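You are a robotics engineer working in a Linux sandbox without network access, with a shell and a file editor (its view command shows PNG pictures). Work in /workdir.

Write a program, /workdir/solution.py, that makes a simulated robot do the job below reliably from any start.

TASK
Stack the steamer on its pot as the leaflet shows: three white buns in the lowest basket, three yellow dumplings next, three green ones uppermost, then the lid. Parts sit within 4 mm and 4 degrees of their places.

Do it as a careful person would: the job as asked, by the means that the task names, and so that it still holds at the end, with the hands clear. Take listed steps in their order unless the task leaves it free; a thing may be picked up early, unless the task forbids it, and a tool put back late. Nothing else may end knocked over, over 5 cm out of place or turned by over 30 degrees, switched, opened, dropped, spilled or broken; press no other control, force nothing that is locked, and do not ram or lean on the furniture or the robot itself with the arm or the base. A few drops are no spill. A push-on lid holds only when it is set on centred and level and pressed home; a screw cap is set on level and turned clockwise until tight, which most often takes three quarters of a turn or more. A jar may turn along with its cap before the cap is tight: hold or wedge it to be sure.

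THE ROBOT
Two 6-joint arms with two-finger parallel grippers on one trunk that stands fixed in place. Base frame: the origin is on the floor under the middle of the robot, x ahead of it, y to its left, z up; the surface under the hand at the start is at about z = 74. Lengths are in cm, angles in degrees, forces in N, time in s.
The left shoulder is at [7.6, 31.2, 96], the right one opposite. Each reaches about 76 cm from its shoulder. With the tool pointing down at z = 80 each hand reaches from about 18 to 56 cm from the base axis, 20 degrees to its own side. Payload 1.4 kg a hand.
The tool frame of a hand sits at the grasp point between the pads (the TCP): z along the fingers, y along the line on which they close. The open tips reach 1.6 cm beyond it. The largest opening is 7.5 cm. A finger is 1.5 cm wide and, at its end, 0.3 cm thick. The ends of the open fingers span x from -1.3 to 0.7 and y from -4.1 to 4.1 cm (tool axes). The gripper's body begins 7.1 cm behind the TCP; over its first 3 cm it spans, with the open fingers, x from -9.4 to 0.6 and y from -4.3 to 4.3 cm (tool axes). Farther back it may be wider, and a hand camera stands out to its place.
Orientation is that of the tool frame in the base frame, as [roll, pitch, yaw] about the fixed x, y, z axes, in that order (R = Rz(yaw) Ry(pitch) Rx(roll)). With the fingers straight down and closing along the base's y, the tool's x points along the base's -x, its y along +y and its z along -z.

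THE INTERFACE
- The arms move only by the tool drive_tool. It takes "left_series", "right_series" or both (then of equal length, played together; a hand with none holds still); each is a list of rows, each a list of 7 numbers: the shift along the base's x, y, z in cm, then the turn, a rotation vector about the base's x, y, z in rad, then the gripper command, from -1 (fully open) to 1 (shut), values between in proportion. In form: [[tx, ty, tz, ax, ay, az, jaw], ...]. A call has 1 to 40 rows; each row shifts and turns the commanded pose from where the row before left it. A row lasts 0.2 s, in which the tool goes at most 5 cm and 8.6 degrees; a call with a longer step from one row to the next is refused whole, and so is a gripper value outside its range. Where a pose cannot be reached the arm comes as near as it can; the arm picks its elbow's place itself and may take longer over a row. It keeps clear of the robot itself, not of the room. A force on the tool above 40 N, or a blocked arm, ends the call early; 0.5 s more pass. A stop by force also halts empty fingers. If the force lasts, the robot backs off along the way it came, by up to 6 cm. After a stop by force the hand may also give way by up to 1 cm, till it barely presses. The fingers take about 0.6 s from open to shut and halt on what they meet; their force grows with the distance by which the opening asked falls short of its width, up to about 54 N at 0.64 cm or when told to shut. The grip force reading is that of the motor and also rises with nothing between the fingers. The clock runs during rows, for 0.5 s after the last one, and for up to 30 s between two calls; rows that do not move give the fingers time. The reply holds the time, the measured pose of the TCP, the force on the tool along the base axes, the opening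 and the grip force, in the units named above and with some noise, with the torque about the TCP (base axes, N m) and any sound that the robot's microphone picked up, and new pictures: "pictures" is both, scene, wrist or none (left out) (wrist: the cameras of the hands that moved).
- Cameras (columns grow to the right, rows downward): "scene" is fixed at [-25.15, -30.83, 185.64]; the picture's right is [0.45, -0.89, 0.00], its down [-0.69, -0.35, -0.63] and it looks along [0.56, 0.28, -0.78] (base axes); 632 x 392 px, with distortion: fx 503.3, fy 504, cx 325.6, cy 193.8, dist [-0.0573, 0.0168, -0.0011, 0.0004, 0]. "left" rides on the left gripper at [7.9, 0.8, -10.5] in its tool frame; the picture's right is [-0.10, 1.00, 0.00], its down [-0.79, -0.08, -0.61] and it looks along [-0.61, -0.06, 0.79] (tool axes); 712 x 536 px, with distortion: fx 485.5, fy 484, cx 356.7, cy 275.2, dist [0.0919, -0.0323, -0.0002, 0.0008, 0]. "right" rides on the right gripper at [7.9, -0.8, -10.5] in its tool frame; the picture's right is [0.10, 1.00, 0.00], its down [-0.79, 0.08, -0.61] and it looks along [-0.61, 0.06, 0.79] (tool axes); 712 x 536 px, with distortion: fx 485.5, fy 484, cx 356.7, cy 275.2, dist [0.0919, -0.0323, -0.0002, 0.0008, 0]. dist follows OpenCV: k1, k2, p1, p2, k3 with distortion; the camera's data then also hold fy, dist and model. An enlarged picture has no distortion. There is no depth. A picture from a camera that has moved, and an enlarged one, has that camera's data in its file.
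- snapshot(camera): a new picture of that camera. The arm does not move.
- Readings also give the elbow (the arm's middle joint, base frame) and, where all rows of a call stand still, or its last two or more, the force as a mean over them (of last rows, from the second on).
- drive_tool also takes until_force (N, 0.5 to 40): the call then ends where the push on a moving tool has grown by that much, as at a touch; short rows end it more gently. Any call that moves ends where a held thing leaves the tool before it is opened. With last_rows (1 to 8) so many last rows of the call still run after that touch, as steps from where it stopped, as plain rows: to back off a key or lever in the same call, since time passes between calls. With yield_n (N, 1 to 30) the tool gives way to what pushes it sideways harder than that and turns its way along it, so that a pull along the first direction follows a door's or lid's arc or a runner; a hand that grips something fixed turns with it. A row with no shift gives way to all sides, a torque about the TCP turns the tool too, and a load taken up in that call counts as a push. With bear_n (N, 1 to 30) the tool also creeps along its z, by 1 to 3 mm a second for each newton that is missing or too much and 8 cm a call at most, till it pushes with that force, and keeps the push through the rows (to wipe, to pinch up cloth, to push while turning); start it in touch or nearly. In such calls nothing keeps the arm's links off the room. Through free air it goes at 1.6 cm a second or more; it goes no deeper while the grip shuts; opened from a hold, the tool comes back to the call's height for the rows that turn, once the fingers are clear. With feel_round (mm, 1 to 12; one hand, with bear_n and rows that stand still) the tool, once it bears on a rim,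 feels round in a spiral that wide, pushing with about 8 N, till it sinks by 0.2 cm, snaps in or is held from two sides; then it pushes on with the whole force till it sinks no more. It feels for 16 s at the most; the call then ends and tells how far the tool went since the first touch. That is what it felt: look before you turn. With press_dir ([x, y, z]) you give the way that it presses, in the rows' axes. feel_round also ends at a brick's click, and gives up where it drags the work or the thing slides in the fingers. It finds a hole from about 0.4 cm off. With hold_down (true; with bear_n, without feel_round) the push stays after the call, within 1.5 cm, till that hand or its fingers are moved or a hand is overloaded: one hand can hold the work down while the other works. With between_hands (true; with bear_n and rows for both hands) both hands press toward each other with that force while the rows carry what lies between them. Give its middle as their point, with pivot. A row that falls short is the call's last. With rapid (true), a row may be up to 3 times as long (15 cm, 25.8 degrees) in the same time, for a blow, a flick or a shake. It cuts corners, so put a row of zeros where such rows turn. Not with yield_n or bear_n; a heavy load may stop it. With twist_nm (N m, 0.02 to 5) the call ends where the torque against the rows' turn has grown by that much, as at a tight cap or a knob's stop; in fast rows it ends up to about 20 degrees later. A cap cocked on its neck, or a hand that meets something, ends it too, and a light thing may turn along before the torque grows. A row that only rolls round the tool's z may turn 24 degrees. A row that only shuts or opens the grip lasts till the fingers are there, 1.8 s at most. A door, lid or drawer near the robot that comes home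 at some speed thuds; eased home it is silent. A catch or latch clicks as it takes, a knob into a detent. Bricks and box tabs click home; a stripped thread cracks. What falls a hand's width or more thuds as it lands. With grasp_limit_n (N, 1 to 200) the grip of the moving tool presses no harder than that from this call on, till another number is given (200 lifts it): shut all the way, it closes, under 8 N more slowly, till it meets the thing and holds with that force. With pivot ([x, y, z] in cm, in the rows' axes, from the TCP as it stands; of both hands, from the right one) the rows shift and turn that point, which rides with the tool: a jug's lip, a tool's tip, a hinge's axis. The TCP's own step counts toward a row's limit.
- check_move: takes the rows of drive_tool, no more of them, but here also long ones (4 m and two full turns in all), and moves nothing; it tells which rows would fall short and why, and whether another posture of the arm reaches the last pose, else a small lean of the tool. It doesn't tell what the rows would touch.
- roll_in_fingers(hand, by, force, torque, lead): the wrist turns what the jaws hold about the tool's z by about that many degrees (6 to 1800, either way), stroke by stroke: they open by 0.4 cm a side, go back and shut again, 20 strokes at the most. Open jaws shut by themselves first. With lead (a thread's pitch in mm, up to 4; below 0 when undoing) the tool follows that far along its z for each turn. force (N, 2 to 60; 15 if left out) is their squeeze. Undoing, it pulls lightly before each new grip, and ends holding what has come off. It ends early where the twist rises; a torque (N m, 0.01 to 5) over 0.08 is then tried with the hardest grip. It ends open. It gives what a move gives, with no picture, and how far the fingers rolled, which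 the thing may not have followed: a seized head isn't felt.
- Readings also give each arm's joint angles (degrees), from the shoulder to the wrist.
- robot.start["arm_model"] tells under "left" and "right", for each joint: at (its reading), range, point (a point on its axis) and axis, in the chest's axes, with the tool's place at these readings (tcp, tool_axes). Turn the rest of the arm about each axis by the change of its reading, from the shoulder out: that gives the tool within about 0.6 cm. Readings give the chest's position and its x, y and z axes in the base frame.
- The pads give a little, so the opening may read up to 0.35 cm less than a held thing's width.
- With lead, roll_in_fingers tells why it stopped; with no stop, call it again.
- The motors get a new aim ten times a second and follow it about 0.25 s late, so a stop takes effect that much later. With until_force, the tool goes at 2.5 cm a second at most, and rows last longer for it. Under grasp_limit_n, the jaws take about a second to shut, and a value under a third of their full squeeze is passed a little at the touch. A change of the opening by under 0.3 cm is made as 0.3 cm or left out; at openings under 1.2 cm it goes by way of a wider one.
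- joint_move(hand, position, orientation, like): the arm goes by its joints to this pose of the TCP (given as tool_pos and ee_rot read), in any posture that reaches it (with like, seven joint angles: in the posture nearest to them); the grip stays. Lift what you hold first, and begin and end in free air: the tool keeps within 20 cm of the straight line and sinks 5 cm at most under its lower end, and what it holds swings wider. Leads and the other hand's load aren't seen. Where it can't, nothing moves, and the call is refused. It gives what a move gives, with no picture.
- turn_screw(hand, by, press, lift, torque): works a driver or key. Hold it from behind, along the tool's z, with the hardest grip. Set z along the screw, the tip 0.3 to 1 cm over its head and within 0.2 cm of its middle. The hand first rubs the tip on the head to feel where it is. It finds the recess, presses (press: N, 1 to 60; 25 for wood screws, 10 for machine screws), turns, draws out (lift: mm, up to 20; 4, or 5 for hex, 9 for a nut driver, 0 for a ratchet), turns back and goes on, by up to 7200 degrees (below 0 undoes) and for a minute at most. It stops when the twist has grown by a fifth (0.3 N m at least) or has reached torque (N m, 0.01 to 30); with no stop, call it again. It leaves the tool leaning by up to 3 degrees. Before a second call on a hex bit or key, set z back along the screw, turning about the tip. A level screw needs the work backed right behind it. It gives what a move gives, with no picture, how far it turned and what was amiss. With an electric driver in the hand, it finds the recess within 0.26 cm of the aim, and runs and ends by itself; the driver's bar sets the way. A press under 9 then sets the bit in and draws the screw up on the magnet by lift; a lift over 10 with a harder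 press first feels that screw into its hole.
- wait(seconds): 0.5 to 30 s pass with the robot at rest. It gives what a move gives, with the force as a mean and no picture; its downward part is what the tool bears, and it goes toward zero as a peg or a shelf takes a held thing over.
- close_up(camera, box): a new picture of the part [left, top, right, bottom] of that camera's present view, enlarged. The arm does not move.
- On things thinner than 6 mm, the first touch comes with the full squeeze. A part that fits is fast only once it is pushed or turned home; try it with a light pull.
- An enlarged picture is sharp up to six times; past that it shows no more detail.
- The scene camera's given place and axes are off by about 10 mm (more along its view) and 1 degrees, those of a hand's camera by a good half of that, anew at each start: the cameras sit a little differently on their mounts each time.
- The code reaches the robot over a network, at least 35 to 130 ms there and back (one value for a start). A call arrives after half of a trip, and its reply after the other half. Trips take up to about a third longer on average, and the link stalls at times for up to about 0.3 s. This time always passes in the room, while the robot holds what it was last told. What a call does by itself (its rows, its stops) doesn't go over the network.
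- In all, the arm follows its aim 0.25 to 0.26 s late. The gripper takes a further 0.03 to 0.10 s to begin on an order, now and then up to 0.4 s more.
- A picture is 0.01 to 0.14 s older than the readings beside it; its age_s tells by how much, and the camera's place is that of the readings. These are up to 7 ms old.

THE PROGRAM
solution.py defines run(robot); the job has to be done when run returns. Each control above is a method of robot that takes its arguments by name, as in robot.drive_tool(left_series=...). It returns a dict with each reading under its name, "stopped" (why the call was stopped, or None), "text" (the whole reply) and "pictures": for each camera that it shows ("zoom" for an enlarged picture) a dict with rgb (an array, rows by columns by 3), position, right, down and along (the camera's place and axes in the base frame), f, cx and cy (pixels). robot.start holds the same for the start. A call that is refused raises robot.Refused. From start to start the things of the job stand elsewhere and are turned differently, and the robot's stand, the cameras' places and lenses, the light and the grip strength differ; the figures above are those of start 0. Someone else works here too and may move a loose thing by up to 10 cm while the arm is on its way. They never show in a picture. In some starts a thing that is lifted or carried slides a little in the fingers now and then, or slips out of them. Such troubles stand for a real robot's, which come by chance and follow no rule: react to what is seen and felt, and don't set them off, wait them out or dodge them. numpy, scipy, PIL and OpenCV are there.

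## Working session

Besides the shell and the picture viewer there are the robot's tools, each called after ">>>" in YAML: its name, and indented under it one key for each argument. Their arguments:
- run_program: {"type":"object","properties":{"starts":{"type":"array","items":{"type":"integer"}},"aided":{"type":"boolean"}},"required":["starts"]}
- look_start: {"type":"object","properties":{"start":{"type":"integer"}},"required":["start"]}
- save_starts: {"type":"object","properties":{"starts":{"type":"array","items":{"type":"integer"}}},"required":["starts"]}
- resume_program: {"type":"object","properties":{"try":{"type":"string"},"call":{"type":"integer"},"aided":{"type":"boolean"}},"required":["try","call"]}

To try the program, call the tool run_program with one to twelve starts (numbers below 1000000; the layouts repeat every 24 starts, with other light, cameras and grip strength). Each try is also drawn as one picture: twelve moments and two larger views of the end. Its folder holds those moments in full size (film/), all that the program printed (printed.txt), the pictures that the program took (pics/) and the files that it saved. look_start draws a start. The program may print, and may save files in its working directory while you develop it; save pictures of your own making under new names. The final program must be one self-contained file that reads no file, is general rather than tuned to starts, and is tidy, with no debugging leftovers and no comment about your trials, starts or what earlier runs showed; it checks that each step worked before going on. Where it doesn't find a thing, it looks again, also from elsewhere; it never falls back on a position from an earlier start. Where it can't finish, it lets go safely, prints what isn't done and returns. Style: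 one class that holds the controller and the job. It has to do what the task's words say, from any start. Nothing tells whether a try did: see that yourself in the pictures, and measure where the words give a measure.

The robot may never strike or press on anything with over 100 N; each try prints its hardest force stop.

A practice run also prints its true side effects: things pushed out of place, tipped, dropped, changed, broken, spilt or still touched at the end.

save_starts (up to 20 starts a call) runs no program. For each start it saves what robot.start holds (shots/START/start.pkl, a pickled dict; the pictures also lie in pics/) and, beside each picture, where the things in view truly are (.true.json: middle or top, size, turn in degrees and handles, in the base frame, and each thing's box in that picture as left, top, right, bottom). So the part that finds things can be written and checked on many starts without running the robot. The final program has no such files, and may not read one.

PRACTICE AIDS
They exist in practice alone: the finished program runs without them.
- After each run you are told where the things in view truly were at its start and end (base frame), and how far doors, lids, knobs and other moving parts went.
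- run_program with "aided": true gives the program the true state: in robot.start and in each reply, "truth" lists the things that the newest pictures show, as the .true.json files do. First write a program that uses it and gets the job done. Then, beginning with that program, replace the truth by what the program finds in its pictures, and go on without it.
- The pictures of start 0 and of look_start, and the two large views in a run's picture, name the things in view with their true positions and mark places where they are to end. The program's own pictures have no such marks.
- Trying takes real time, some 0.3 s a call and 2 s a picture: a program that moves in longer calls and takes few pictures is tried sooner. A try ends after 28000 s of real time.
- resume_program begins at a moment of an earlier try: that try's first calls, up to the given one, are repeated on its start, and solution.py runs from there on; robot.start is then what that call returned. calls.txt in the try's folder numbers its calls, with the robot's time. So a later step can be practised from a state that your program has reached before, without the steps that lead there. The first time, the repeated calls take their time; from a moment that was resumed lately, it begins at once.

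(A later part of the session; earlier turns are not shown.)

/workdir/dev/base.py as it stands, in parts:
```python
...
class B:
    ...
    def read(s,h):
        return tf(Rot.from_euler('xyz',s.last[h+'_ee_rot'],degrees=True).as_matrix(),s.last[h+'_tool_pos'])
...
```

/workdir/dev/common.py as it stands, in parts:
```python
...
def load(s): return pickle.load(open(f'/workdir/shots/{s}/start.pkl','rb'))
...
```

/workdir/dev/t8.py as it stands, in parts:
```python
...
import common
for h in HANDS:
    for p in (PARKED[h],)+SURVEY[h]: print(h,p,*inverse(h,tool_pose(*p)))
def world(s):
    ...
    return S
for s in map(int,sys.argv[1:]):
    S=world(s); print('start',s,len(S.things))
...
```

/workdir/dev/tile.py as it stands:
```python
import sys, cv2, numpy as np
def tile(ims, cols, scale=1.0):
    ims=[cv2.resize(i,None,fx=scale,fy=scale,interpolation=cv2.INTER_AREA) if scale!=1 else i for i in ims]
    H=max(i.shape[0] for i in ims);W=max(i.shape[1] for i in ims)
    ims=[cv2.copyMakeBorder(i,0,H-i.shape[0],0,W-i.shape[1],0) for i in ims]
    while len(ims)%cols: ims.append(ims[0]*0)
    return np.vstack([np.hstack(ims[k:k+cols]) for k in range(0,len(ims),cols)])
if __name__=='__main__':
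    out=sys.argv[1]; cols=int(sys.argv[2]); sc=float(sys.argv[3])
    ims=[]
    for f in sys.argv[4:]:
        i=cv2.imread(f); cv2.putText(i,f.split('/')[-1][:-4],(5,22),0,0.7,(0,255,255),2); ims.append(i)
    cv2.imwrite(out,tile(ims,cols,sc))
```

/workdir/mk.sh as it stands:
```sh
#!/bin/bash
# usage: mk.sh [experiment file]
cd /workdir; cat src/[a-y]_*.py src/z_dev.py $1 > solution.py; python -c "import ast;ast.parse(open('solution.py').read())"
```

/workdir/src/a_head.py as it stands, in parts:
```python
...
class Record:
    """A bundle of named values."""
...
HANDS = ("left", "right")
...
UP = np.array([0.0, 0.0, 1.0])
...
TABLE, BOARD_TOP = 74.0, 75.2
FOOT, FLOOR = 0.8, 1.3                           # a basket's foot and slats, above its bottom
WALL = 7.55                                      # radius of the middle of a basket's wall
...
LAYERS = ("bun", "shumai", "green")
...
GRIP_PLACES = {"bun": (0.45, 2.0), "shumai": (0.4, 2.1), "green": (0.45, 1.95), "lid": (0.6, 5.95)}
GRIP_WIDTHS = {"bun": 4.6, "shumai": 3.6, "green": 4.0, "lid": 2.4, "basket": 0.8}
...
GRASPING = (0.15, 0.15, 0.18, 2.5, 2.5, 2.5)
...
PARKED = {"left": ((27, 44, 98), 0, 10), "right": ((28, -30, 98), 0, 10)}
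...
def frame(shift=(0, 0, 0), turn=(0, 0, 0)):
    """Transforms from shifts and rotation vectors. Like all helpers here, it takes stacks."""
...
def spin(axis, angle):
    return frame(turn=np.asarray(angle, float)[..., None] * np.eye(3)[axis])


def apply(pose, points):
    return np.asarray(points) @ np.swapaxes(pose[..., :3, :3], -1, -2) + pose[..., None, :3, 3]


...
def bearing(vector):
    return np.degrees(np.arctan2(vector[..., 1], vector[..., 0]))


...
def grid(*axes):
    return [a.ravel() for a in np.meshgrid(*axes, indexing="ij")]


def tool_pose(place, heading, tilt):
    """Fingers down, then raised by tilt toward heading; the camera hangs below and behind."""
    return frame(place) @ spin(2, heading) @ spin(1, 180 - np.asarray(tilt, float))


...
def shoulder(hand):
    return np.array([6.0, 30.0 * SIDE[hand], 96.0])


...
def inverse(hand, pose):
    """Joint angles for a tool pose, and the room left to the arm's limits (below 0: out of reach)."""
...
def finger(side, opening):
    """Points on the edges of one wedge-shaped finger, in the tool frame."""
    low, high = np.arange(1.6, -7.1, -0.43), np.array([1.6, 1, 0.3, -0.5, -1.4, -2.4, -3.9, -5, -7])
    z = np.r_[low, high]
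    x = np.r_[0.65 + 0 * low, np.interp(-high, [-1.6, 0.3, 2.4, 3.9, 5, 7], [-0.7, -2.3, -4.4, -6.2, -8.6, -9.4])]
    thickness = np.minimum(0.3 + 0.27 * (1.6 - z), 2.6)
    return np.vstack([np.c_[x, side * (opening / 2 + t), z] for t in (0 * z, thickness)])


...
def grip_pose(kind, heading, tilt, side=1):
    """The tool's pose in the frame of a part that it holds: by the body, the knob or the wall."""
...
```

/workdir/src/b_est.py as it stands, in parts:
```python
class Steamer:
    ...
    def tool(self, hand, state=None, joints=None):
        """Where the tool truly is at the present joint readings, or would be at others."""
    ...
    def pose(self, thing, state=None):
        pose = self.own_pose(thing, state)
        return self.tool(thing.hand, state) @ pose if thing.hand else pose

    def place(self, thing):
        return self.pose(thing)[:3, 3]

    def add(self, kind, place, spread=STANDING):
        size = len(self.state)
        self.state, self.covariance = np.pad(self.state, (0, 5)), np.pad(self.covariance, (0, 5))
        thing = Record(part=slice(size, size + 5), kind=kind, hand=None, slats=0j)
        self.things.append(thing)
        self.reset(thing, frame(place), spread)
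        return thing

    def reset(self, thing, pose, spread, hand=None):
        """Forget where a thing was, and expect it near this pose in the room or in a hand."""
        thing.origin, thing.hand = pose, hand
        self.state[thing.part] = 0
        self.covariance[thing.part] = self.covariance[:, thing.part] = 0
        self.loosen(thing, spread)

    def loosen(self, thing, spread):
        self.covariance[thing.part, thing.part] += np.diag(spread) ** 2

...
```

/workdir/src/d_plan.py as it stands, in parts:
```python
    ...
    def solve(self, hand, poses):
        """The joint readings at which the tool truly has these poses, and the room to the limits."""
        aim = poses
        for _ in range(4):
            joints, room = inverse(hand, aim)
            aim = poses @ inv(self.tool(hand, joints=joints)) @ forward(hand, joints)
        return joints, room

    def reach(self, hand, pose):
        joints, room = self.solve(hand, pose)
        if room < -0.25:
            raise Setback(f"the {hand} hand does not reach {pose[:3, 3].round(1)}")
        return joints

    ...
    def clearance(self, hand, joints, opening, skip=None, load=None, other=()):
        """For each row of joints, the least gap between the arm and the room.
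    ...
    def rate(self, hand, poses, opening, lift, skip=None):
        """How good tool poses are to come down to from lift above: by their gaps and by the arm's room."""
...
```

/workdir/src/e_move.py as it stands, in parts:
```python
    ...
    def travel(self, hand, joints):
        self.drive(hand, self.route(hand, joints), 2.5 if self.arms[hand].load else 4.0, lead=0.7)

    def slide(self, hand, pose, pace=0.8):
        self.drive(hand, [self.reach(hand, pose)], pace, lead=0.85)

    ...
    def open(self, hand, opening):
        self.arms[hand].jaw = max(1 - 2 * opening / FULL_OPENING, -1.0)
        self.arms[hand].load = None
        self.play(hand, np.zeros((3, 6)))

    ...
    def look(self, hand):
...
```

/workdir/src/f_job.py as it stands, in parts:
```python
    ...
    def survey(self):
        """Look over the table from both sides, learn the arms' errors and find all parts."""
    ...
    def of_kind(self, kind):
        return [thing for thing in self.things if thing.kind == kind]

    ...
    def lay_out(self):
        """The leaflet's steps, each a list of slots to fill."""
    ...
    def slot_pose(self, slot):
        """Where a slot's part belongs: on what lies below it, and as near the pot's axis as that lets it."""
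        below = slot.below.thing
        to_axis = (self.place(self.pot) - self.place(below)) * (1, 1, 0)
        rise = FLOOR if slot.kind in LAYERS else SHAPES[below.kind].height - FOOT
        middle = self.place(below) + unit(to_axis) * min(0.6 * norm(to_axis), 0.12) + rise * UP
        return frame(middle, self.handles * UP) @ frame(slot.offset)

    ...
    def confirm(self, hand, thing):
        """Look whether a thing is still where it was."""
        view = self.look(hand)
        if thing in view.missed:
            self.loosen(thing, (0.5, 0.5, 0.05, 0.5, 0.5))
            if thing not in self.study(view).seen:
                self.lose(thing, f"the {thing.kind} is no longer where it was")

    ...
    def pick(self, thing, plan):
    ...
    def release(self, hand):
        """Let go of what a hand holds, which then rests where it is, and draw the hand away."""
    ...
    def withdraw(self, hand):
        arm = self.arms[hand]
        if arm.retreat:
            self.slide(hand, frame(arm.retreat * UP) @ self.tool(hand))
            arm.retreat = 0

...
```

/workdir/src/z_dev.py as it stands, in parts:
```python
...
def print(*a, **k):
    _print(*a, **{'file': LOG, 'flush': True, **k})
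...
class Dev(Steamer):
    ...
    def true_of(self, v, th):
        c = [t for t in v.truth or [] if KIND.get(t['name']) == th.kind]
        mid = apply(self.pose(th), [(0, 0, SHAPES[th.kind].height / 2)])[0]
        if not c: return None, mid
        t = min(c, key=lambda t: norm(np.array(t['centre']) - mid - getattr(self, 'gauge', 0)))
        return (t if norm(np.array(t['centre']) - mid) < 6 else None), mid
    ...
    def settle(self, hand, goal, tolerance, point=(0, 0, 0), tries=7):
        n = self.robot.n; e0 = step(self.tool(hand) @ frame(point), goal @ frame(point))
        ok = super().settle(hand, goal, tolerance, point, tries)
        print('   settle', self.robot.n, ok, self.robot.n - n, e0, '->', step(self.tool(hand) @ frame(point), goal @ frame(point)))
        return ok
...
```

View /workdir/dev/t.png

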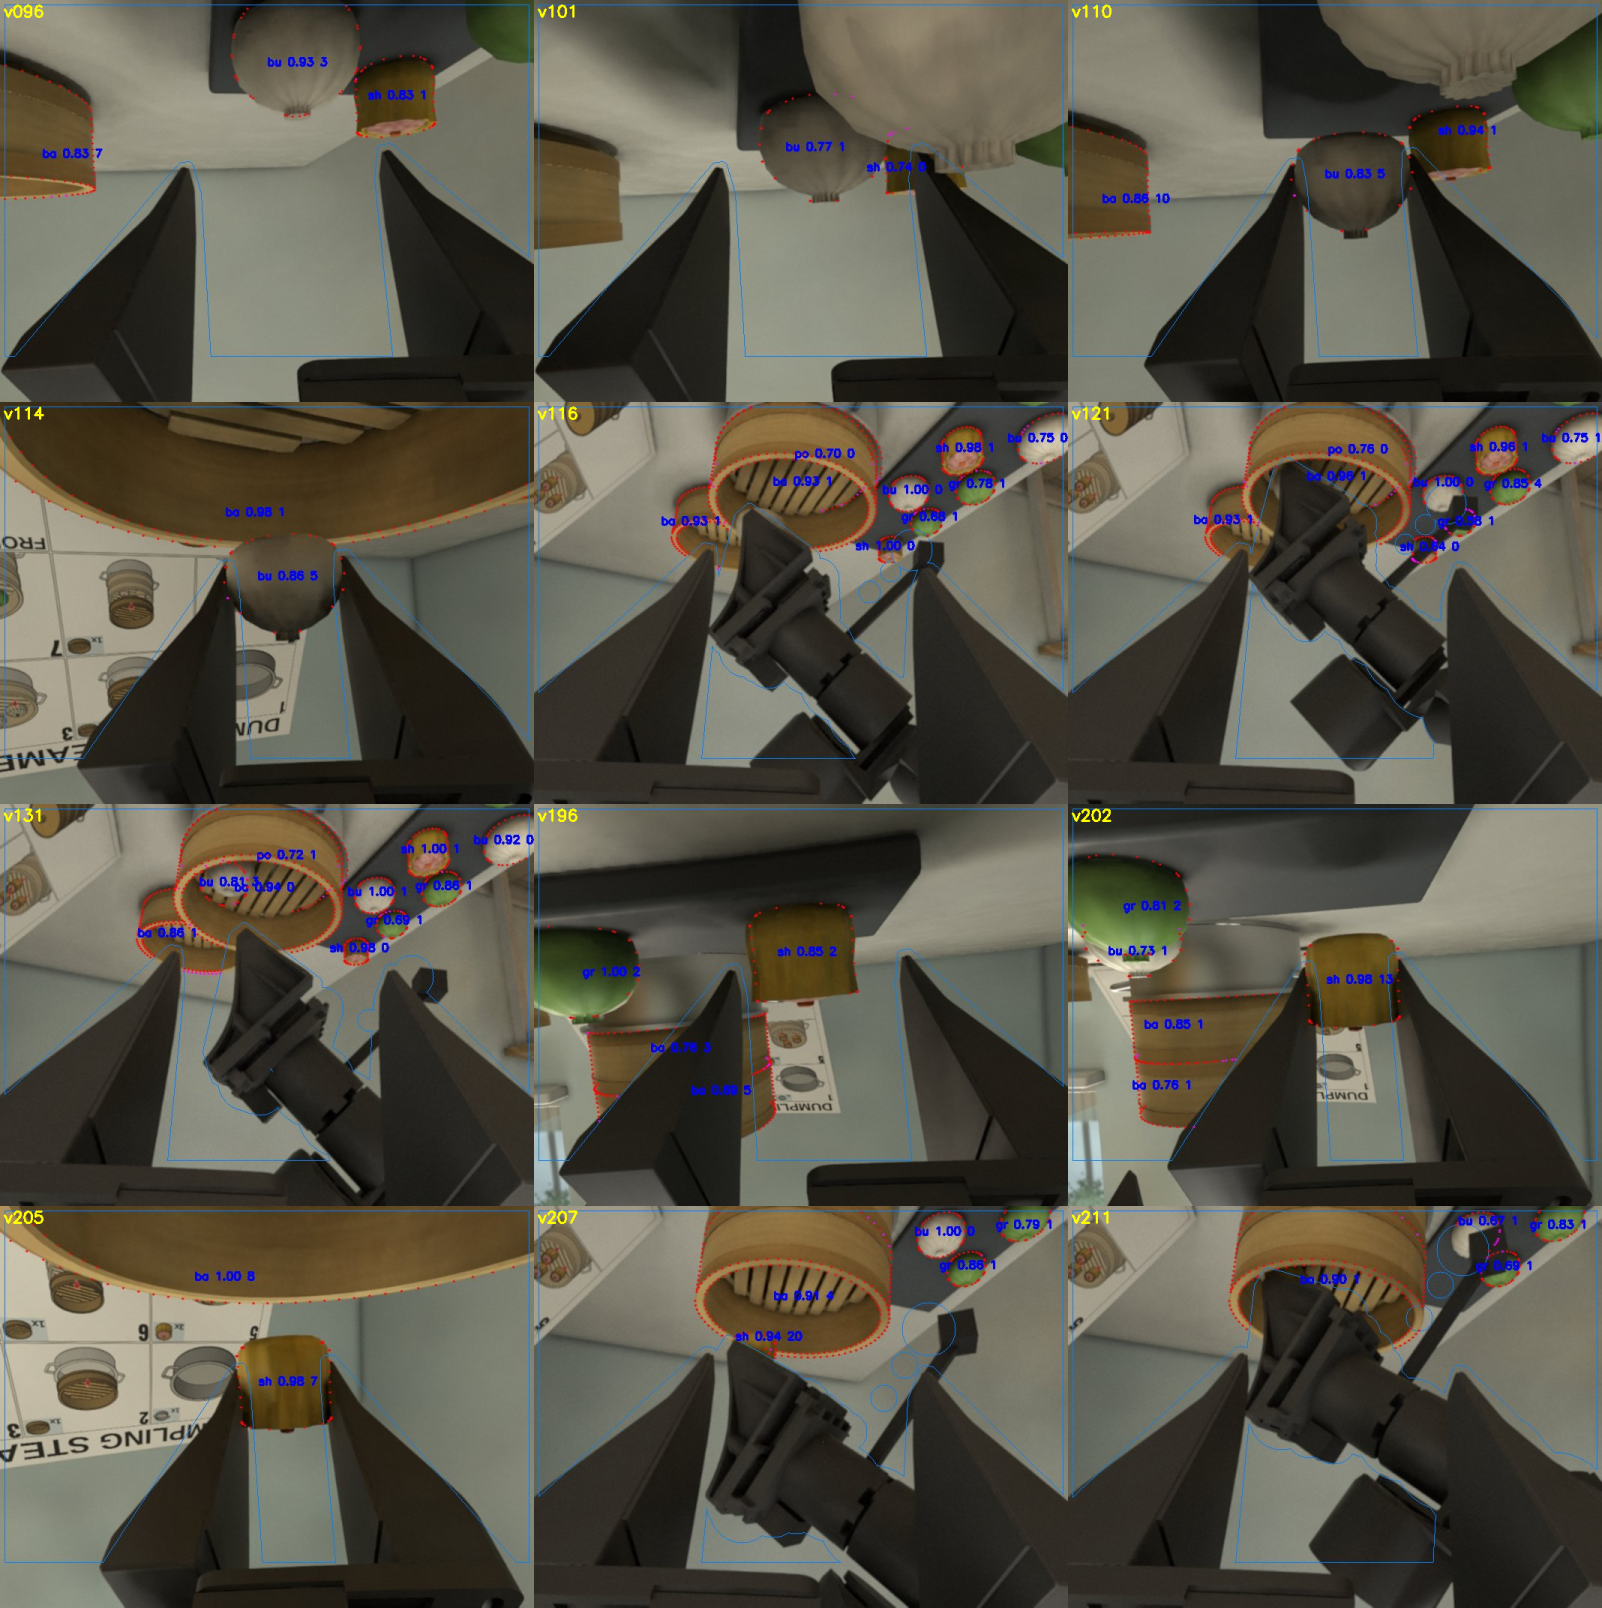

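```bash
cd /workdir; cat > dev/x2.py <<'EOF'

def EXPERIMENT(S):
    S.survey(); S.lay_out()
    h = 'right'
    b = min(S.of_kind('basket'), key=lambda t: S.place(t)[1])
    head = 20
    S.open(h, 4.0)
    def at(dx, dy, depth):
        P = tool_pose(S.place(b) + (5.8 - depth + 1.6) * UP, head, 0)
        return P @ frame((dx, dy, 0))
    S.travel(h, S.reach(h, at(1, 0, -3)))
    S.confirm(h, b)
    for depth, targets in ((1.0, ((0, 5.7), (0, -5.7), (6.7, 0))), (4.0, ((2.5, 5.3), (2.5, -5.3), (5.2, 3.2), (5.2, -3.2), (6.7, 0), (-3, 0))), (2.5, ((2.5, 5.3), (2.5, -5.3), (5.2, 3.2), (5.2, -3.2)))):
        for dx, dy in targets:
            S.slide(h, at(1, 0, depth), 0.5); S.settle(h, at(1, 0, depth), GRASPING, tries=3)
            old = S.place(b)
            S.slide(h, at(dx, dy, depth), 0.3)
            S.loosen(b, (.6, .6, .02, .1, .1)); S.confirm(h, b); S.confirm(h, b)
            rim = apply(inv(S.tool(h)) @ S.pose(b), [(0, 0, 5.8)])[0]
            print('PUSH', depth, dx, dy, 'rim centre in tool', rim, 'moved', S.place(b) - old, 'w', S.posture[h].opening)
    S.slide(h, at(1, 0, 2)); S.slide(h, at(1, 0, -4))
    S.travel(h, inverse(h, tool_pose(*PARKED[h]))[0])
    h = 'left'
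    for kind in LAYERS:
        th = min(S.of_kind(kind), key=lambda t: norm(S.place(t) - shoulder(h)))
        for behind, height in ((0.45, 2.5), (0.3, 3.0), (0.6, 3.2), (0.6, 3.6)):
            GRIP_PLACES[kind] = (behind, height)
            heads = np.arange(0, 360, 6.0); op = GRIP_WIDTHS[kind] + 2
            m = S.rate(h, S.pose(th) @ grip_pose(kind, heads, 38 + 0 * heads), op, 3.5, th)
            plan = Record(hand=h, opening=op, grip=grip_pose(kind, heads[m.argmax()], 38), tipping=np.eye(4))
            try:
                stood = S.pose(th)
                GRIP_WIDTHS[kind] -= .5
                S.pick(th, plan)
                top = S.tool(h)
                v = S.look(h)
                t, mid = S.true_of(v, th)
                print('GRIP', kind, behind, height, 'merit %.2f' % m.max(), 'w', S.posture[h].opening, t and (t['centre'], t['tilt']), 'rise', (top[2, 3] - stood[2, 3] - height).round(2))
                S.slide(h, S.arms[h].source @ plan.grip); S.settle(h, S.arms[h].source @ plan.grip, GRASPING, tries=3)
                S.arms[h].retreat = 4
                S.release(h)
                S.reset(th, stood, (.5, .5, .02, .1, .1)); S.confirm(h, th)
            except Setback as e:
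                print('GRIP', kind, behind, height, str(e)[:100])
                if th.hand:
                    S.open(h, 7); S.reset(th, stood, (.7, .7, .02, .1, .1))
                S.withdraw(h)
            GRIP_WIDTHS[kind] += .5
EOF
./mk.sh dev/x2.py
```

```text
(no output)
```

>>> run_program:
  starts: [0]
  aided: true

```text
start 0: the program ran to its end; ended at 649 s after 380 calls; force stops 0; side effects: none; picture: runs/011_start0/film.png
truly, at the start (base frame, cm): steamer pot middle [63.3, 3.9, 77.0], turned -135.0 degrees; steamer basket middle [71.9, 37.6, 76.9], turned -135.0 degrees; pork bun middle [60.1, 21.7, 76.9], turned -96.0 degrees; pork bun middle [41.0, 12.0, 76.9], turned 104.0 degrees; pork bun middle [54.2, 16.0, 76.9], turned -16.0 degrees; steamer basket middle [80.5, 16.2, 76.9], turned -124.0 degrees; shumai dumpling middle [35.1, 6.3, 76.8], turned -176.0 degrees; shumai dumpling middle [58.8, 29.0, 76.8], turned -136.0 degrees; shumai dumpling middle [48.2, 10.3, 76.8], turned 64.0 degrees; steamer basket middle [46.4, -15.9, 76.9], turned -70.0 degrees; cabbage dumpling middle [52.8, 23.3, 76.8], turned -56.0 degrees; cabbage dumpling middle [42.3, 4.7, 76.8], turned 144.0 degrees; cabbage dumpling middle [46.9, 17.6, 76.8], turned 24.0 degrees; steamer lid middle [27.6, -7.6, 76.9], turned -133.0 degrees; dumpling board middle [49.1, 15.4, 74.6], turned -136.0 degrees
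truly, at the end (base frame, cm): steamer pot middle [63.3, 3.9, 77.0], turned -135.0 degrees; steamer basket middle [71.9, 37.6, 76.9], turned -135.0 degrees; pork bun middle [60.1, 21.7, 76.9], turned -96.0 degrees; pork bun middle [43.4, 12.1, 76.9], turned 93.0 degrees; pork bun middle [54.2, 16.0, 76.9], turned -16.0 degrees; steamer basket middle [80.5, 16.2, 76.9], turned -124.0 degrees; shumai dumpling middle [34.7, 5.9, 76.8], turned 179.0 degrees; shumai dumpling middle [58.8, 29.0, 76.8], turned -136.0 degrees; shumai dumpling middle [48.2, 10.3, 76.8], turned 64.0 degrees; steamer basket middle [42.5, -18.8, 76.9], turned -73.0 degrees; cabbage dumpling middle [52.8, 23.3, 76.8], turned -56.0 degrees; cabbage dumpling middle [42.3, 4.7, 76.8], turned 144.0 degrees; cabbage dumpling middle [46.7, 17.5, 76.8], turned 23.0 degrees; steamer lid middle [27.6, -7.6, 76.9], turned -133.0 degrees; dumpling board middle [49.1, 15.4, 74.6], turned -136.0 degrees; knurled nut middle [20.5, -48.8, 74.7], turned -135.0 degrees
calls 380 clock 648.8 cpu 39
```

```bash
cd /workdir; grep -E "PUSH|GRIP|closed|Error|Setback" runs/011_start0/dev.log | cut -c1-260
```

```text
PUSH 1.0 0 5.7 rim centre in tool [-0.05 -4.76  0.93] moved [-0.05  0.66 -0.  ] w 4.0
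PUSH 1.0 0 -5.7 rim centre in tool [0.06 4.79 0.8 ] moved [ 0.24 -0.6   0.  ] w 4.0
PUSH 1.0 6.7 0 rim centre in tool [-6.37 -0.01  0.56] moved [-0.19 -0.05 -0.01] w 4.0
PUSH 4.0 2.5 5.3 rim centre in tool [-2.46 -5.09 -2.68] moved [0. 0. 0.] w 4.0
PUSH 4.0 2.5 -5.3 rim centre in tool [-1.9   3.62 -2.48] moved [ 0.04 -1.69 -0.01] w 4.0
PUSH 4.0 5.2 3.2 rim centre in tool [-4.31 -2.13 -2.58] moved [-1.1   0.6   0.01] w 4.0
PUSH 4.0 5.2 -3.2 rim centre in tool [-4.27  2.25 -2.52] moved [-0.53 -1.2  -0.  ] w 4.0
PUSH 4.0 6.7 0 rim centre in tool [-5.93 -0.01 -2.42] moved [-0.68 -0.08 -0.01] w 4.0
PUSH 4.0 -3 0 rim centre in tool [ 2.97 -0.14 -2.04] moved [0. 0. 0.] w 4.0
PUSH 2.5 2.5 5.3 rim centre in tool [-2.29 -4.05 -1.03] moved [-0.58  0.9   0.03] w 4.0
PUSH 2.5 2.5 -5.3 rim centre in tool [-2.15  4.13 -1.  ] moved [ 0.02 -1.07  0.  ] w 4.0
PUSH 2.5 5.2 3.2 rim centre in tool [-4.42 -2.65 -0.93] moved [-0.67  0.37  0.  ] w 4.0
PUSH 2.5 5.2 -3.2 rim centre in tool [-4.52  2.55 -0.91] moved [-0.33 -0.77 -0.01] w 4.0
closed bun 4.07 [-0.05 -0.05  0.08 -0.3  -0.4  -0.  ]
GRIP bun 0.45 2.5 merit 1.13 w 4.07 ([40.8, 12.0, 79.7], 1) rise 2.7
closed bun 4.03 [-0.04  0.02 -0.04 -0.35 -0.49 -0.06]
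GRIP bun 0.3 3.0 merit 1.40 w 4.03 ([40.8, 12.0, 80.0], 1) rise 3.15
closed bun 3.81 [ 0.14  0.04 -0.05  0.41 -1.03  0.19]
GRIP bun 0.6 3.2 merit 1.45 w 3.81 ([40.8, 11.9, 80.0], 1) rise 3.17
closed bun 0.0 [-0.07 -0.11  0.   -0.33 -0.16 -0.35]
GRIP bun 0.6 3.6 the fingers missed the bun
closed shumai 3.08 [-0.01  0.02  0.11 -1.27  0.52 -0.13]
GRIP shumai 0.45 2.5 merit 1.15 w 3.08 ([34.9, 6.4, 80.0], 1) rise 3.08
closed shumai 3.08 [-0.02 -0.   -0.01 -0.54 -0.31  0.11]
GRIP shumai 0.3 3.0 merit 1.40 w 3.08 ([34.8, 6.2, 80.1], 0) rise 3.26
closed shumai 3.06 [-0.06  0.05 -0.09 -0.42 -0.38  0.18]
GRIP shumai 0.6 3.2 merit 1.45 w 3.06 ([34.8, 6.3, 80.0], 2) rise 3.25
closed shumai 3.15 [-0.04  0.13 -0.05  0.11 -0.14 -0.02]
GRIP shumai 0.6 3.6 merit 1.45 w 3.15 ([34.6, 6.0, 79.9], 1) rise 3.19
closed green 3.32 [ 0.08 -0.07 -0.02  0.11 -0.82  0.04]
GRIP green 0.45 2.5 merit 1.09 w 3.32 ([46.5, 17.9, 79.7], 1) rise 2.93
closed green 3.19 [-0.08 -0.   -0.07  1.67 -0.55 -0.42]
GRIP green 0.3 3.0 merit 1.39 w 3.19 ([46.7, 17.7, 79.8], 0) rise 3.03
closed green 3.17 [-0.05  0.03 -0.07 -0.76 -0.02  0.28]
GRIP green 0.6 3.2 the green slipped out of the left hand
closed green 3.32 [-0.62  0.2   0.78  1.    3.8   0.13]
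GRIP green 0.6 3.6 merit 1.45 w 3.32 ([46.7, 17.6, 79.1], 0) rise 1.53
```

```bash
cd /workdir; python - <<'EOF'
p='/workdir/src/a_head.py'; s=open(p).read()
s=s.replace("thickness = np.minimum(0.3 + 0.27 * (1.6 - z), 2.6)","thickness = np.interp(-z, [-1.6, -0.8, 1.1, 2.5, 7], [0.3, 0.45, 0.52, 1.05, 2.4])")
s=s.replace("FOOT, FLOOR = 0.8, 1.3","FOOT, FLOOR = 0.8, 1.2")
open(p,'w').write(s)
EOF
cat > dev/t9.py <<'EOF'
exec(open('t8.py').read().split('for s in map')[0].replace("for h in HANDS:\n    for p in","for h in ():\n    for p in"))
S=world(0); steps=S.lay_out()
for t in S.of_kind('bun')+S.of_kind('green')+S.of_kind('shumai')+S.of_kind('basket'): S.things.remove(t)
EQ={'bun':1.35,'shumai':2.2,'green':1.27}; W={'bun':4.05,'shumai':3.08,'green':3.32}
H,T,R=grid(np.arange(-90,120,5.),np.arange(20,64,2.),np.arange(-48,49,8.))
for k in range(3):
    sl=steps[2*k][0]; sl.thing=S.add('basket',S.slot_pose(sl)[:3,3])
    for slot in steps[2*k+1]:
        others=[S.add(slot.kind,S.slot_pose(o)[:3,3]) for o in steps[2*k+1] if o is not slot]
        for nb in (1,0):
          for h in HANDS:
            out=[]
            for drop in (0.1,0.6):
                P=tool_pose(S.slot_pose(slot)[:3,3]+(EQ[slot.kind]+drop)*UP,H,T)@spin(2,R)@frame((-.4,0,-.9))
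                q,room=S.solve(h,P); ok=np.flatnonzero(room>0.1)
                g=np.concatenate([S.clearance(h,q[i],W[slot.kind]+.85) for i in np.array_split(ok,len(ok)//400+1)])
                for lim in (0,24,48):
                    m=np.where(abs(R[ok])<=lim,g,-9); i=ok[m.argmax()]
                    out.append('%5.2f(%3.0f,%2.0f,%3.0f)'%(m.max(),H[i],T[i],R[i]))
                out.append('|')
            print('%-6s'%slot.kind,'%4.0f'%bearing(slot.offset),'nb',nb,h[0],*out)
          if nb:
            for o in others: S.things.remove(o)
EOF
cd dev; time python t9.py
```

```text
bun     -90 nb 1 l  0.78(-15,46,  0)  0.78(-15,46,  0)  0.78(-15,46,  0) |  0.87(-20,48,  0)  0.87(-20,48,  0)  0.87(-20,48,  0) |
bun     -90 nb 1 r  0.13( -5,56,  0)  0.44(  0,54, -8)  0.44(  0,54, -8) |  0.48( -5,56,  0)  0.74( -5,58, -8)  0.74( -5,58, -8) |
bun     -90 nb 0 l  0.78(-15,46,  0)  0.78(-15,46,  0)  0.78(-15,46,  0) |  0.87(-20,48,  0)  0.87(-20,48,  0)  0.87(-20,48,  0) |
bun     -90 nb 0 r  0.13( -5,56,  0)  0.44(  0,54, -8)  0.44(  0,54, -8) |  0.48( -5,56,  0)  0.74( -5,58, -8)  0.74( -5,58, -8) |
bun      30 nb 1 l  0.25( 25,48,  0)  0.44( 30,54,  8)  0.44( 30,54,  8) |  0.53( 30,52,  0)  0.71( 25,56, 16)  0.71( 25,56, 16) |
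bun      30 nb 1 r  0.51( 45,56,  0)  0.54( 35,56,  8)  0.54( 35,56,  8) |  0.75( 40,54,  0)  0.79( 40,56,  8)  0.79( 40,56,  8) |
bun      30 nb 0 l  0.25( 25,48,  0)  0.44( 30,54,  8)  0.44( 30,54,  8) |  0.53( 30,52,  0)  0.73( 25,56, 16)  0.73( 25,56, 16) |
bun      30 nb 0 r  0.51( 45,56,  0)  0.54( 45,56,  8)  0.54( 45,56,  8) |  0.75( 40,54,  0)  0.81( 40,58,  8)  0.81( 40,58,  8) |
bun     150 nb 1 l  0.03(  5,34,  0)  0.34(-25,30,-16)  0.34(-25,30,-16) |  0.20(  5,34,  0)  0.72(-15,30,-16)  0.72(-15,30,-16) |
bun     150 nb 1 r -0.12( 15,38,  0) -0.07( 60,42, 16) -0.07( 60,42, 16) |  0.17( 15,38,  0)  0.21( 35,38,  8)  0.21( 35,38,  8) |
bun     150 nb 0 l  0.03(  5,34,  0)  0.34(-25,30,-16)  0.34(-25,30,-16) |  0.20(  5,34,  0)  0.72(-15,30,-16)  0.72(-15,30,-16) |
bun     150 nb 0 r -0.12( 15,38,  0) -0.07( 60,42, 16) -0.07( 60,42, 16) |  0.17( 15,38,  0)  0.21( 35,38,  8)  0.21( 35,38,  8) |
shumai  -90 nb 1 l  1.12(-10,50,  0)  1.17(-10,54,-16)  1.17(-10,54,-16) |  1.16(-15,52,  0)  1.22(-10,56,-24)  1.26(-15,52,-32) |
shumai  -90 nb 1 r  0.91( -5,58,  0)  0.98(  0,58, -8)  0.98(  0,58, -8) |  1.11( -5,60,  0)  1.16( -5,60, -8)  1.16( -5,60, -8) |
shumai  -90 nb 0 l  1.12(-10,50,  0)  1.18(-20,48,-16)  1.18(-20,48,-16) |  1.16(-15,52,  0)  1.25(-25,52,-24)  1.28(-55,48, 32) |
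shumai  -90 nb 0 r  0.91( -5,58,  0)  1.14(  5,56,-16)  1.14(  5,56,-16) |  1.11( -5,60,  0)  1.20( 10,54,-24)  1.24( 35,50,-32) |
shumai   30 nb 1 l  0.89( 25,52,  0)  1.05( 25,54,  8)  1.05( 25,54,  8) |  1.06( 30,58,  0)  1.18(-10,40, 24)  1.38(-35,38, 32) |
shumai   30 nb 1 r  1.05( 35,56,  0)  1.13( 35,54, 16)  1.13( 35,54, 16) |  1.11( 35,60,  0)  1.22( 40,56, 24)  1.22( 40,56, 24) |
shumai   30 nb 0 l  0.89( 25,52,  0)  1.14( 25,56, 16)  1.14( 25,56, 16) |  1.06( 30,58,  0)  1.20( -5,44, 24)  1.38(-35,38, 32) |
shumai   30 nb 0 r  1.05( 35,56,  0)  1.16( 35,56, 16)  1.16( 35,56, 16) |  1.11( 35,60,  0)  1.22( 40,56, 24)  1.22( 40,56, 24) |
shumai  150 nb 1 l  0.42(  0,36,  0)  1.05(-35,34,-24)  1.05(-35,34,-24) |  0.70(  5,38,  0)  1.29(-35,34,-24)  1.29(-35,34,-24) |
shumai  150 nb 1 r  0.32( 15,42,  0)  0.47( 35,40,  8)  0.47( 35,40,  8) |  0.68( 15,42,  0)  0.81( 35,40,  8)  0.81( 35,40,  8) |
shumai  150 nb 0 l  0.42(  0,36,  0)  1.05(-35,34,-24)  1.05(-35,34,-24) |  0.70(  5,38,  0)  1.29(-35,34,-24)  1.29(-35,34,-24) |
shumai  150 nb 0 r  0.32( 15,42,  0)  0.47( 35,40,  8)  0.47( 35,40,  8) |  0.68( 15,42,  0)  0.81( 35,40,  8)  0.81( 35,40,  8) |
green   -90 nb 1 l  0.69(-10,54,  0)  0.69(-10,54,  0)  0.69(-10,54,  0) |  0.83( -5,54,  0)  1.00( -5,56, -8)  1.00( -5,56, -8) |
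green   -90 nb 1 r  0.06(  0,58,  0)  0.23( 10,56,-16)  0.23( 10,56,-16) |  0.15( -5,62,  0)  0.57( 10,56,-16)  0.57( 10,56,-16) |
green   -90 nb 0 l  0.69(-10,54,  0)  0.69(-10,54,  0)  0.69(-10,54,  0) |  0.83( -5,54,  0)  1.00( -5,56, -8)  1.00( -5,56, -8) |
green   -90 nb 0 r  0.06(  0,58,  0)  0.23( 10,56,-16)  0.23( 10,56,-16) |  0.15( -5,62,  0)  0.73( 10,56,-16)  0.73( 10,56,-16) |
green    30 nb 1 l  0.11( 20,52,  0)  0.25( 15,50,  8)  0.25( 15,50,  8) |  0.36( 20,52,  0)  0.65( 10,50, 16)  0.65( 10,50, 16) |
green    30 nb 1 r  0.26( 40,58,  0)  0.46( 35,58,  8)  0.46( 35,58,  8) |  0.70( 40,58,  0)  0.88( 35,58,  8)  0.88( 35,58,  8) |
green    30 nb 0 l  0.11( 20,52,  0)  0.25( 15,50,  8)  0.25( 15,50,  8) |  0.36( 20,52,  0)  0.73( 20,56, 16)  0.73( 20,56, 16) |
green    30 nb 0 r  0.26( 40,58,  0)  0.46( 35,58,  8)  0.46( 35,58,  8) |  0.70( 40,58,  0)  0.88( 35,58,  8)  0.88( 35,58,  8) |
green   150 nb 1 l -0.20(-15,44,  0)  0.22(-20,36,-16)  0.22(-20,36,-16) | -0.03( 10,44,  0)  0.58(-40,38,-24)  0.58(-40,38,-24) |
green   150 nb 1 r -0.20( 45,44,  0) -0.19( 25,44,  8) -0.19( 25,44,  8) | -0.03( 20,44,  0) -0.00( 40,44,  8) -0.00( 40,44,  8) |
green   150 nb 0 l -0.20(-15,44,  0)  0.22(-20,36,-16)  0.22(-20,36,-16) | -0.03( 10,44,  0)  0.58(-40,38,-24)  0.58(-40,38,-24) |
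green   150 nb 0 r -0.20( 45,44,  0) -0.19( 25,44,  8) -0.19( 25,44,  8) | -0.03( 20,44,  0) -0.00( 40,44,  8) -0.00( 40,44,  8) |
real	0m37.088s
user	0m35.242s
sys	0m1.879s
```

```bash
cd /workdir/dev; cat > t10.py <<'EOF'
exec(open('off.py').read())
M=pickle.load(open(sys.argv[1]+'/moves.pkl','rb'))
lo,hi=int(sys.argv[2]),int(sys.argv[3])
for m in M:
    if lo<=m['n']<=hi:
        g=m['path'][-1]
        print(m['n'],m['hand'][0],(m['load'] or '-')[:2],'want',(g-m['q0']),'miss',m['q']-g,'aim-q',m['aim']-m['q'])
EOF
python t10.py ../runs/010_start0 56 90;  python t10.py ../runs/010_start0 112 130; python t10.py ../runs/010_start0 155 183
```

```text
56 l ba want [-36.54  -9.35   3.05  -3.65 -22.51 -30.48] miss [0.13 1.79 0.33 0.9  0.71 0.08] aim-q [-0.22 -2.25  0.31 -1.63 -0.97 -0.28]
61 l ba want [-0.59 -0.29 -3.29  1.28 -3.49 -4.43] miss [-0.    0.07 -0.79  0.86  0.69 -0.17] aim-q [-0.21 -2.3  -0.03 -0.38 -1.21 -0.23]
64 l ba want [-0.14 -0.59  2.09 -1.95 -0.87  0.37] miss [ 0.11  0.67 -0.85  1.55  0.08 -0.27] aim-q [-0.32 -2.95  1.35 -2.4  -1.19  0.9 ]
65 l ba want [ 0.    0.    0.   -0.99 -0.26  0.  ] miss [ 0.01  0.01  0.83 -0.2   0.06 -0.  ] aim-q [-0.17 -1.49 -0.15 -2.19 -1.25  0.45]
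66 l ba want [ 0.   -0.57  0.   -0.33  0.    0.  ] miss [ 0.06  0.55 -0.07 -0.22  0.11 -0.  ] aim-q [-0.15 -2.04 -0.01 -1.97 -0.73  0.23]
67 l ba want [ 0.    0.98  0.   -0.55 -0.06  0.  ] miss [-0.02  0.38  0.22 -0.11  0.04 -0.09] aim-q [-0.05  0.9  -0.22 -1.86 -0.86  0.21]
68 l ba want [ 0.   -0.48  0.   -0.16 -0.08  0.13] miss [ 0.05  0.39 -0.1   0.05  0.1  -0.03] aim-q [-0.08 -1.52 -0.01 -1.92 -0.96  0.8 ]
69 l ba want [ 0.   -0.44  0.    0.09 -0.09  0.  ] miss [-0.04  0.4  -0.03  0.8   0.   -0.  ] aim-q [-0.   -1.91  0.02 -0.33 -0.97  0.4 ]
70 l ba want [ 0.   -0.46  0.   -0.84 -0.08  0.  ] miss [ 0.03  0.44 -0.06  0.65  0.07  0.  ] aim-q [-0.03 -2.35  0.07 -2.18 -1.04  0.2 ]
71 l ba want [ 0.   -0.41  0.   -0.53 -0.09  0.  ] miss [ 0.01  0.4  -0.09 -0.35  0.09  0.  ] aim-q [-0.02 -2.75  0.12 -1.83 -1.13  0.1 ]
72 l ba want [ 0.   -0.35  0.    0.4  -0.12  0.  ] miss [ 0.05  0.33 -0.05  0.45  0.13 -0.  ] aim-q [-0.06 -3.08  0.11 -0.09 -1.26  0.05]
73 l ba want [ 0.   -0.32  0.   -0.48 -0.1   0.  ] miss [-0.03  0.24  0.09  0.36 -0.22 -0.1 ] aim-q [ 0.   -3.33 -0.03 -1.89 -1.04  0.12]
76 l ba want [ 0.07  0.    0.   -0.58  0.47  0.2 ] miss [ 0.04  0.01  0.08 -0.04  0.23 -0.09] aim-q [ 0.19 -1.67 -0.07 -1.88  0.45  0.86]
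77 l ba want [-0.14  0.8   0.   -0.63 -0.5   0.  ] miss [-0.15  0.12  0.18 -0.09  0.09  0.  ] aim-q [-0.05  0.95 -0.22 -1.79 -0.94  0.43]
78 l ba want [-0.17  0.    0.   -0.06 -0.28  0.  ] miss [ 0.17 -0.01 -0.11 -0.2   0.28 -0.1 ] aim-q [-0.33  0.48  0.   -1.59 -1.22  0.31]
79 l ba want [-0.18  0.1   0.    0.34 -0.34  0.  ] miss [ 0.01  0.15  0.13  0.37 -0.04 -0.01] aim-q [-0.34  0.83 -0.13 -0.09 -1.17  0.16]
80 l ba want [-0.2   0.    0.   -0.85 -0.56  0.  ] miss [ 0.05  0.02 -0.15  0.7   0.05  0.  ] aim-q [-0.39  0.39  0.08 -2.18 -1.23  0.08]
81 l ba want [ 0.    0.    0.   -0.37  0.11  0.  ] miss [-0.    0.02 -0.03 -0.08  0.39 -0.  ] aim-q [-0.19  0.17  0.07 -2.1   0.16  0.04]
82 l ba want [ 0.    0.    0.    0.1  -0.21  0.  ] miss [ 0.04  0.    0.07 -0.03  0.03 -0.  ] aim-q [-0.14  0.09 -0.03  0.26 -0.97  0.02]
83 l ba want [-0.04  0.    0.   -0.25 -0.38  0.  ] miss [0.03 0.01 0.04 0.18 0.36 0.01] aim-q [-0.18  0.03 -0.05 -1.76 -1.33  0.01]
84 l ba want [ 0.15 -1.59  4.5  -3.93  0.44  0.39] miss [ 0.1   0.5  -1.5   0.72 -0.13 -0.29] aim-q [ 0.13 -1.63  2.21 -2.29  0.56  1.06]
88 l - want [ 0.05 -1.06 -4.35  5.4   0.03  0.04] miss [ 0.01  0.74 -1.13  0.13 -0.03  0.06] aim-q [ 0.17 -1.95  0.35  0.09  0.48  0.8 ]
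89 l - want [ -0.19 -10.13  12.17  -2.01  -0.12  -0.15] miss [-0.05  0.59 -0.39 -0.6  -0.09  0.05] aim-q [-0.11 -1.95  1.23 -1.1  -0.84 -0.43]
112 l bu want [ -7.7   -1.13 -13.57 -20.82  41.43  64.75] miss [ 0.2   0.76 -1.22  1.67 -0.21 -0.56] aim-q [-0.26 -2.14  1.81 -2.28  0.49  0.87]
117 l bu want [-0.41  0.    0.    0.    0.    0.  ] miss [ 0.1   0.03  0.44 -0.27 -0.09 -0.  ] aim-q [-0.34 -1.07  0.45 -0.79  0.35  0.44]
118 l bu want [-0.28 -0.5   0.    0.    0.    0.  ] miss [ 0.04  0.45 -0.06  0.06  0.01 -0.  ] aim-q [-0.37 -2.12  0.29 -0.46  0.17  0.22]
119 l bu want [-0.12  1.65  7.23 -9.53  0.09  0.51] miss [-0.03  0.19 -0.99  1.15  0.1  -0.21] aim-q [-0.34  0.96  1.83 -2.03  0.57  0.97]
122 l bu want [ 0.06  1.09  0.   -0.63  0.    0.  ] miss [ 0.23 -0.37  0.1  -0.44  0.    0.  ] aim-q [ 0.03  1.39  0.8  -1.51  0.28  0.49]
123 l bu want [0.05 0.34 0.   0.32 0.   0.  ] miss [-0.   -0.16  0.05 -0.3  -0.11 -0.1 ] aim-q [0.21 1.55 0.35 0.59 0.25 0.34]
124 l bu want [0.2  0.   0.   0.4  0.63 0.  ] miss [-0.17 -0.02 -0.01 -0.41 -0.02 -0.  ] aim-q [0.37 0.8  0.19 0.99 0.69 0.17]
125 l bu want [0.2  0.   0.   0.43 0.25 0.  ] miss [-0.17 -0.   -0.03 -0.06  0.05  0.  ] aim-q [0.54 0.4  0.13 1.05 0.65 0.09]
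126 l bu want [ 0.05  0.15  0.   -0.09 -0.43  0.  ] miss [ 0.06 -0.12  0.12  0.   -0.07  0.  ] aim-q [ 0.48  1.19 -0.06 -1.12 -0.86  0.04]
128 l - want [ 0.11 -2.67 -8.12 10.78  0.08  0.08] miss [ 0.05  1.39 -0.47 -0.09  0.13  0.12] aim-q [ 0.42 -3.06 -0.2   0.43  0.48  0.66]
129 l - want [ -0.35 -10.98  14.42  -3.38  -0.25  -0.25] miss [ 0.01  0.17 -0.27 -0.16  0.06  0.15] aim-q [-0.2  -2.12  1.26 -0.96 -0.92 -0.53]
155 l ba want [ 0.24 -0.21 -3.77  3.89  1.34 -2.17] miss [ 0.04  0.05  0.42  0.46 -0.24  0.66] aim-q [ 0.16 -2.85 -0.86 -0.18  0.7  -0.98]
158 l ba want [ 0.23 -0.05 -0.43 -0.53  0.37 -0.6 ] miss [-0.13  0.02  0.33  0.54  0.02 -0.1 ] aim-q [ 0.31 -2.88 -1.15 -1.57  0.57 -0.89]
159 l ba want [ 0.    0.    0.   -0.97  0.    0.  ] miss [-0.04  0.04  0.06  0.63  0.02 -0.01] aim-q [ 0.19 -1.48 -0.64 -2.2   0.26 -0.43]
160 l ba want [ 0.    0.    0.   -0.71  0.    0.  ] miss [ 0.01  0.    0.03  0.23 -0.01  0.  ] aim-q [ 0.09 -0.74 -0.35 -2.43  0.14 -0.22]
161 l ba want [-0.04  1.28  0.   -0.65 -0.13 -0.24] miss [-0.16  0.25  0.05 -0.3   0.04  0.13] aim-q [-0.    0.93 -0.23 -2.13 -1.   -0.66]
162 l ba want [ 0.    0.    0.    0.11 -0.31  0.  ] miss [ 0.01 -0.02  0.02  0.51  0.3   0.11] aim-q [-0.02  0.49 -0.14 -0.24 -1.3  -0.44]
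163 l ba want [-0.02  0.    0.   -0.55 -0.34 -0.21] miss [ 0.01  0.02 -0.02  0.43 -0.05  0.11] aim-q [-0.01  0.23 -0.05 -2.13 -1.26 -0.63]
164 l ba want [-0.03  0.    0.   -0.37  0.   -0.18] miss [-0.08 -0.03  0.03  0.3  -0.01  0.18] aim-q [-0.09  0.14 -0.05 -2.43 -0.62 -0.82]
165 l ba want [ 0.07  0.    0.   -0.35 -0.06 -0.18] miss [ 0.1  -0.02  0.    0.16  0.04  0.18] aim-q [ 0.09  0.09 -0.03 -2.59 -1.04 -1.  ]
166 l ba want [ 0.07  0.    0.   -0.17 -0.05 -0.17] miss [ 0.05  0.01  0.   -0.63  0.07  0.17] aim-q [ 0.14  0.03 -0.02 -1.96 -1.11 -1.17]
167 l ba want [0.04 0.   0.   0.61 0.   0.  ] miss [-0.05  0.02 -0.02 -0.23  0.01 -0.  ] aim-q [ 0.25 -0.    0.01  0.44 -0.57 -0.58]
170 l ba want [ 0.15  0.22  0.    0.39  0.26 -0.31] miss [-0.13  0.02  0.04  0.45 -0.14  0.2 ] aim-q [ 0.37  1.01 -0.05 -0.04  0.68 -0.79]
171 l ba want [ 0.13  0.    0.   -0.47  0.23 -0.25] miss [-0.11 -0.01 -0.01  0.47 -0.14  0.25] aim-q [ 0.48  0.52 -0.02 -2.16  0.82 -1.04]
172 l ba want [ 0.11  0.    0.   -0.47  0.16 -0.25] miss [ 0.15 -0.05  0.03  0.01  0.43 -0.05] aim-q [ 0.33  0.31 -0.04 -2.17  0.39 -0.99]
173 l ba want [-0.12  0.13  1.48 -1.99 -0.32  0.  ] miss [-0.08 -0.04  0.29  0.07  0.22 -0.  ] aim-q [-0.09  1.07  0.5  -1.81 -1.22 -0.49]
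174 l ba want [-0.11  0.    0.   -0.45 -0.22  0.21] miss [ 0.02 -0.01 -0.01  0.45  0.12 -0.11] aim-q [-0.19  0.54  0.27 -2.25 -1.34  0.75]
175 l ba want [-0.09  0.    0.   -0.44 -0.18  0.16] miss [ 0.03  0.   -0.07 -0.37 -0.21  0.14] aim-q [-0.22  0.27  0.2  -1.88 -1.13  0.61]
176 l ba want [-0.03  0.    0.    0.44  0.22  0.  ] miss [ 0.03 -0.01  0.07  0.18  0.06  0.01] aim-q [-0.25  0.14  0.03  0.02  0.39  0.3 ]
177 l ba want [-0.04  0.    0.   -0.26  0.06  0.  ] miss [ 0.02  0.02 -0.06  0.29 -0.06  0.  ] aim-q [-0.27  0.06  0.08 -1.93  0.47  0.15]
178 l ba want [ 0.    0.    0.   -0.21  0.09  0.  ] miss [ 0.   -0.01  0.05  0.08 -0.08 -0.  ] aim-q [-0.14  0.04 -0.01 -2.01  0.55  0.08]
179 l ba want [-0.02  0.    0.   -0.14  0.06  0.  ] miss [ 0.05  0.01  0.    0.14 -0.07  0.  ] aim-q [-0.12  0.01 -0.01 -2.15  0.62  0.04]
180 l ba want [-0.03  0.19  1.69 -2.52  0.09  0.05] miss [-0.    0.04 -0.76  0.84  0.01  0.25] aim-q [-0.05  0.98  1.4  -2.48  0.6   0.35]
```

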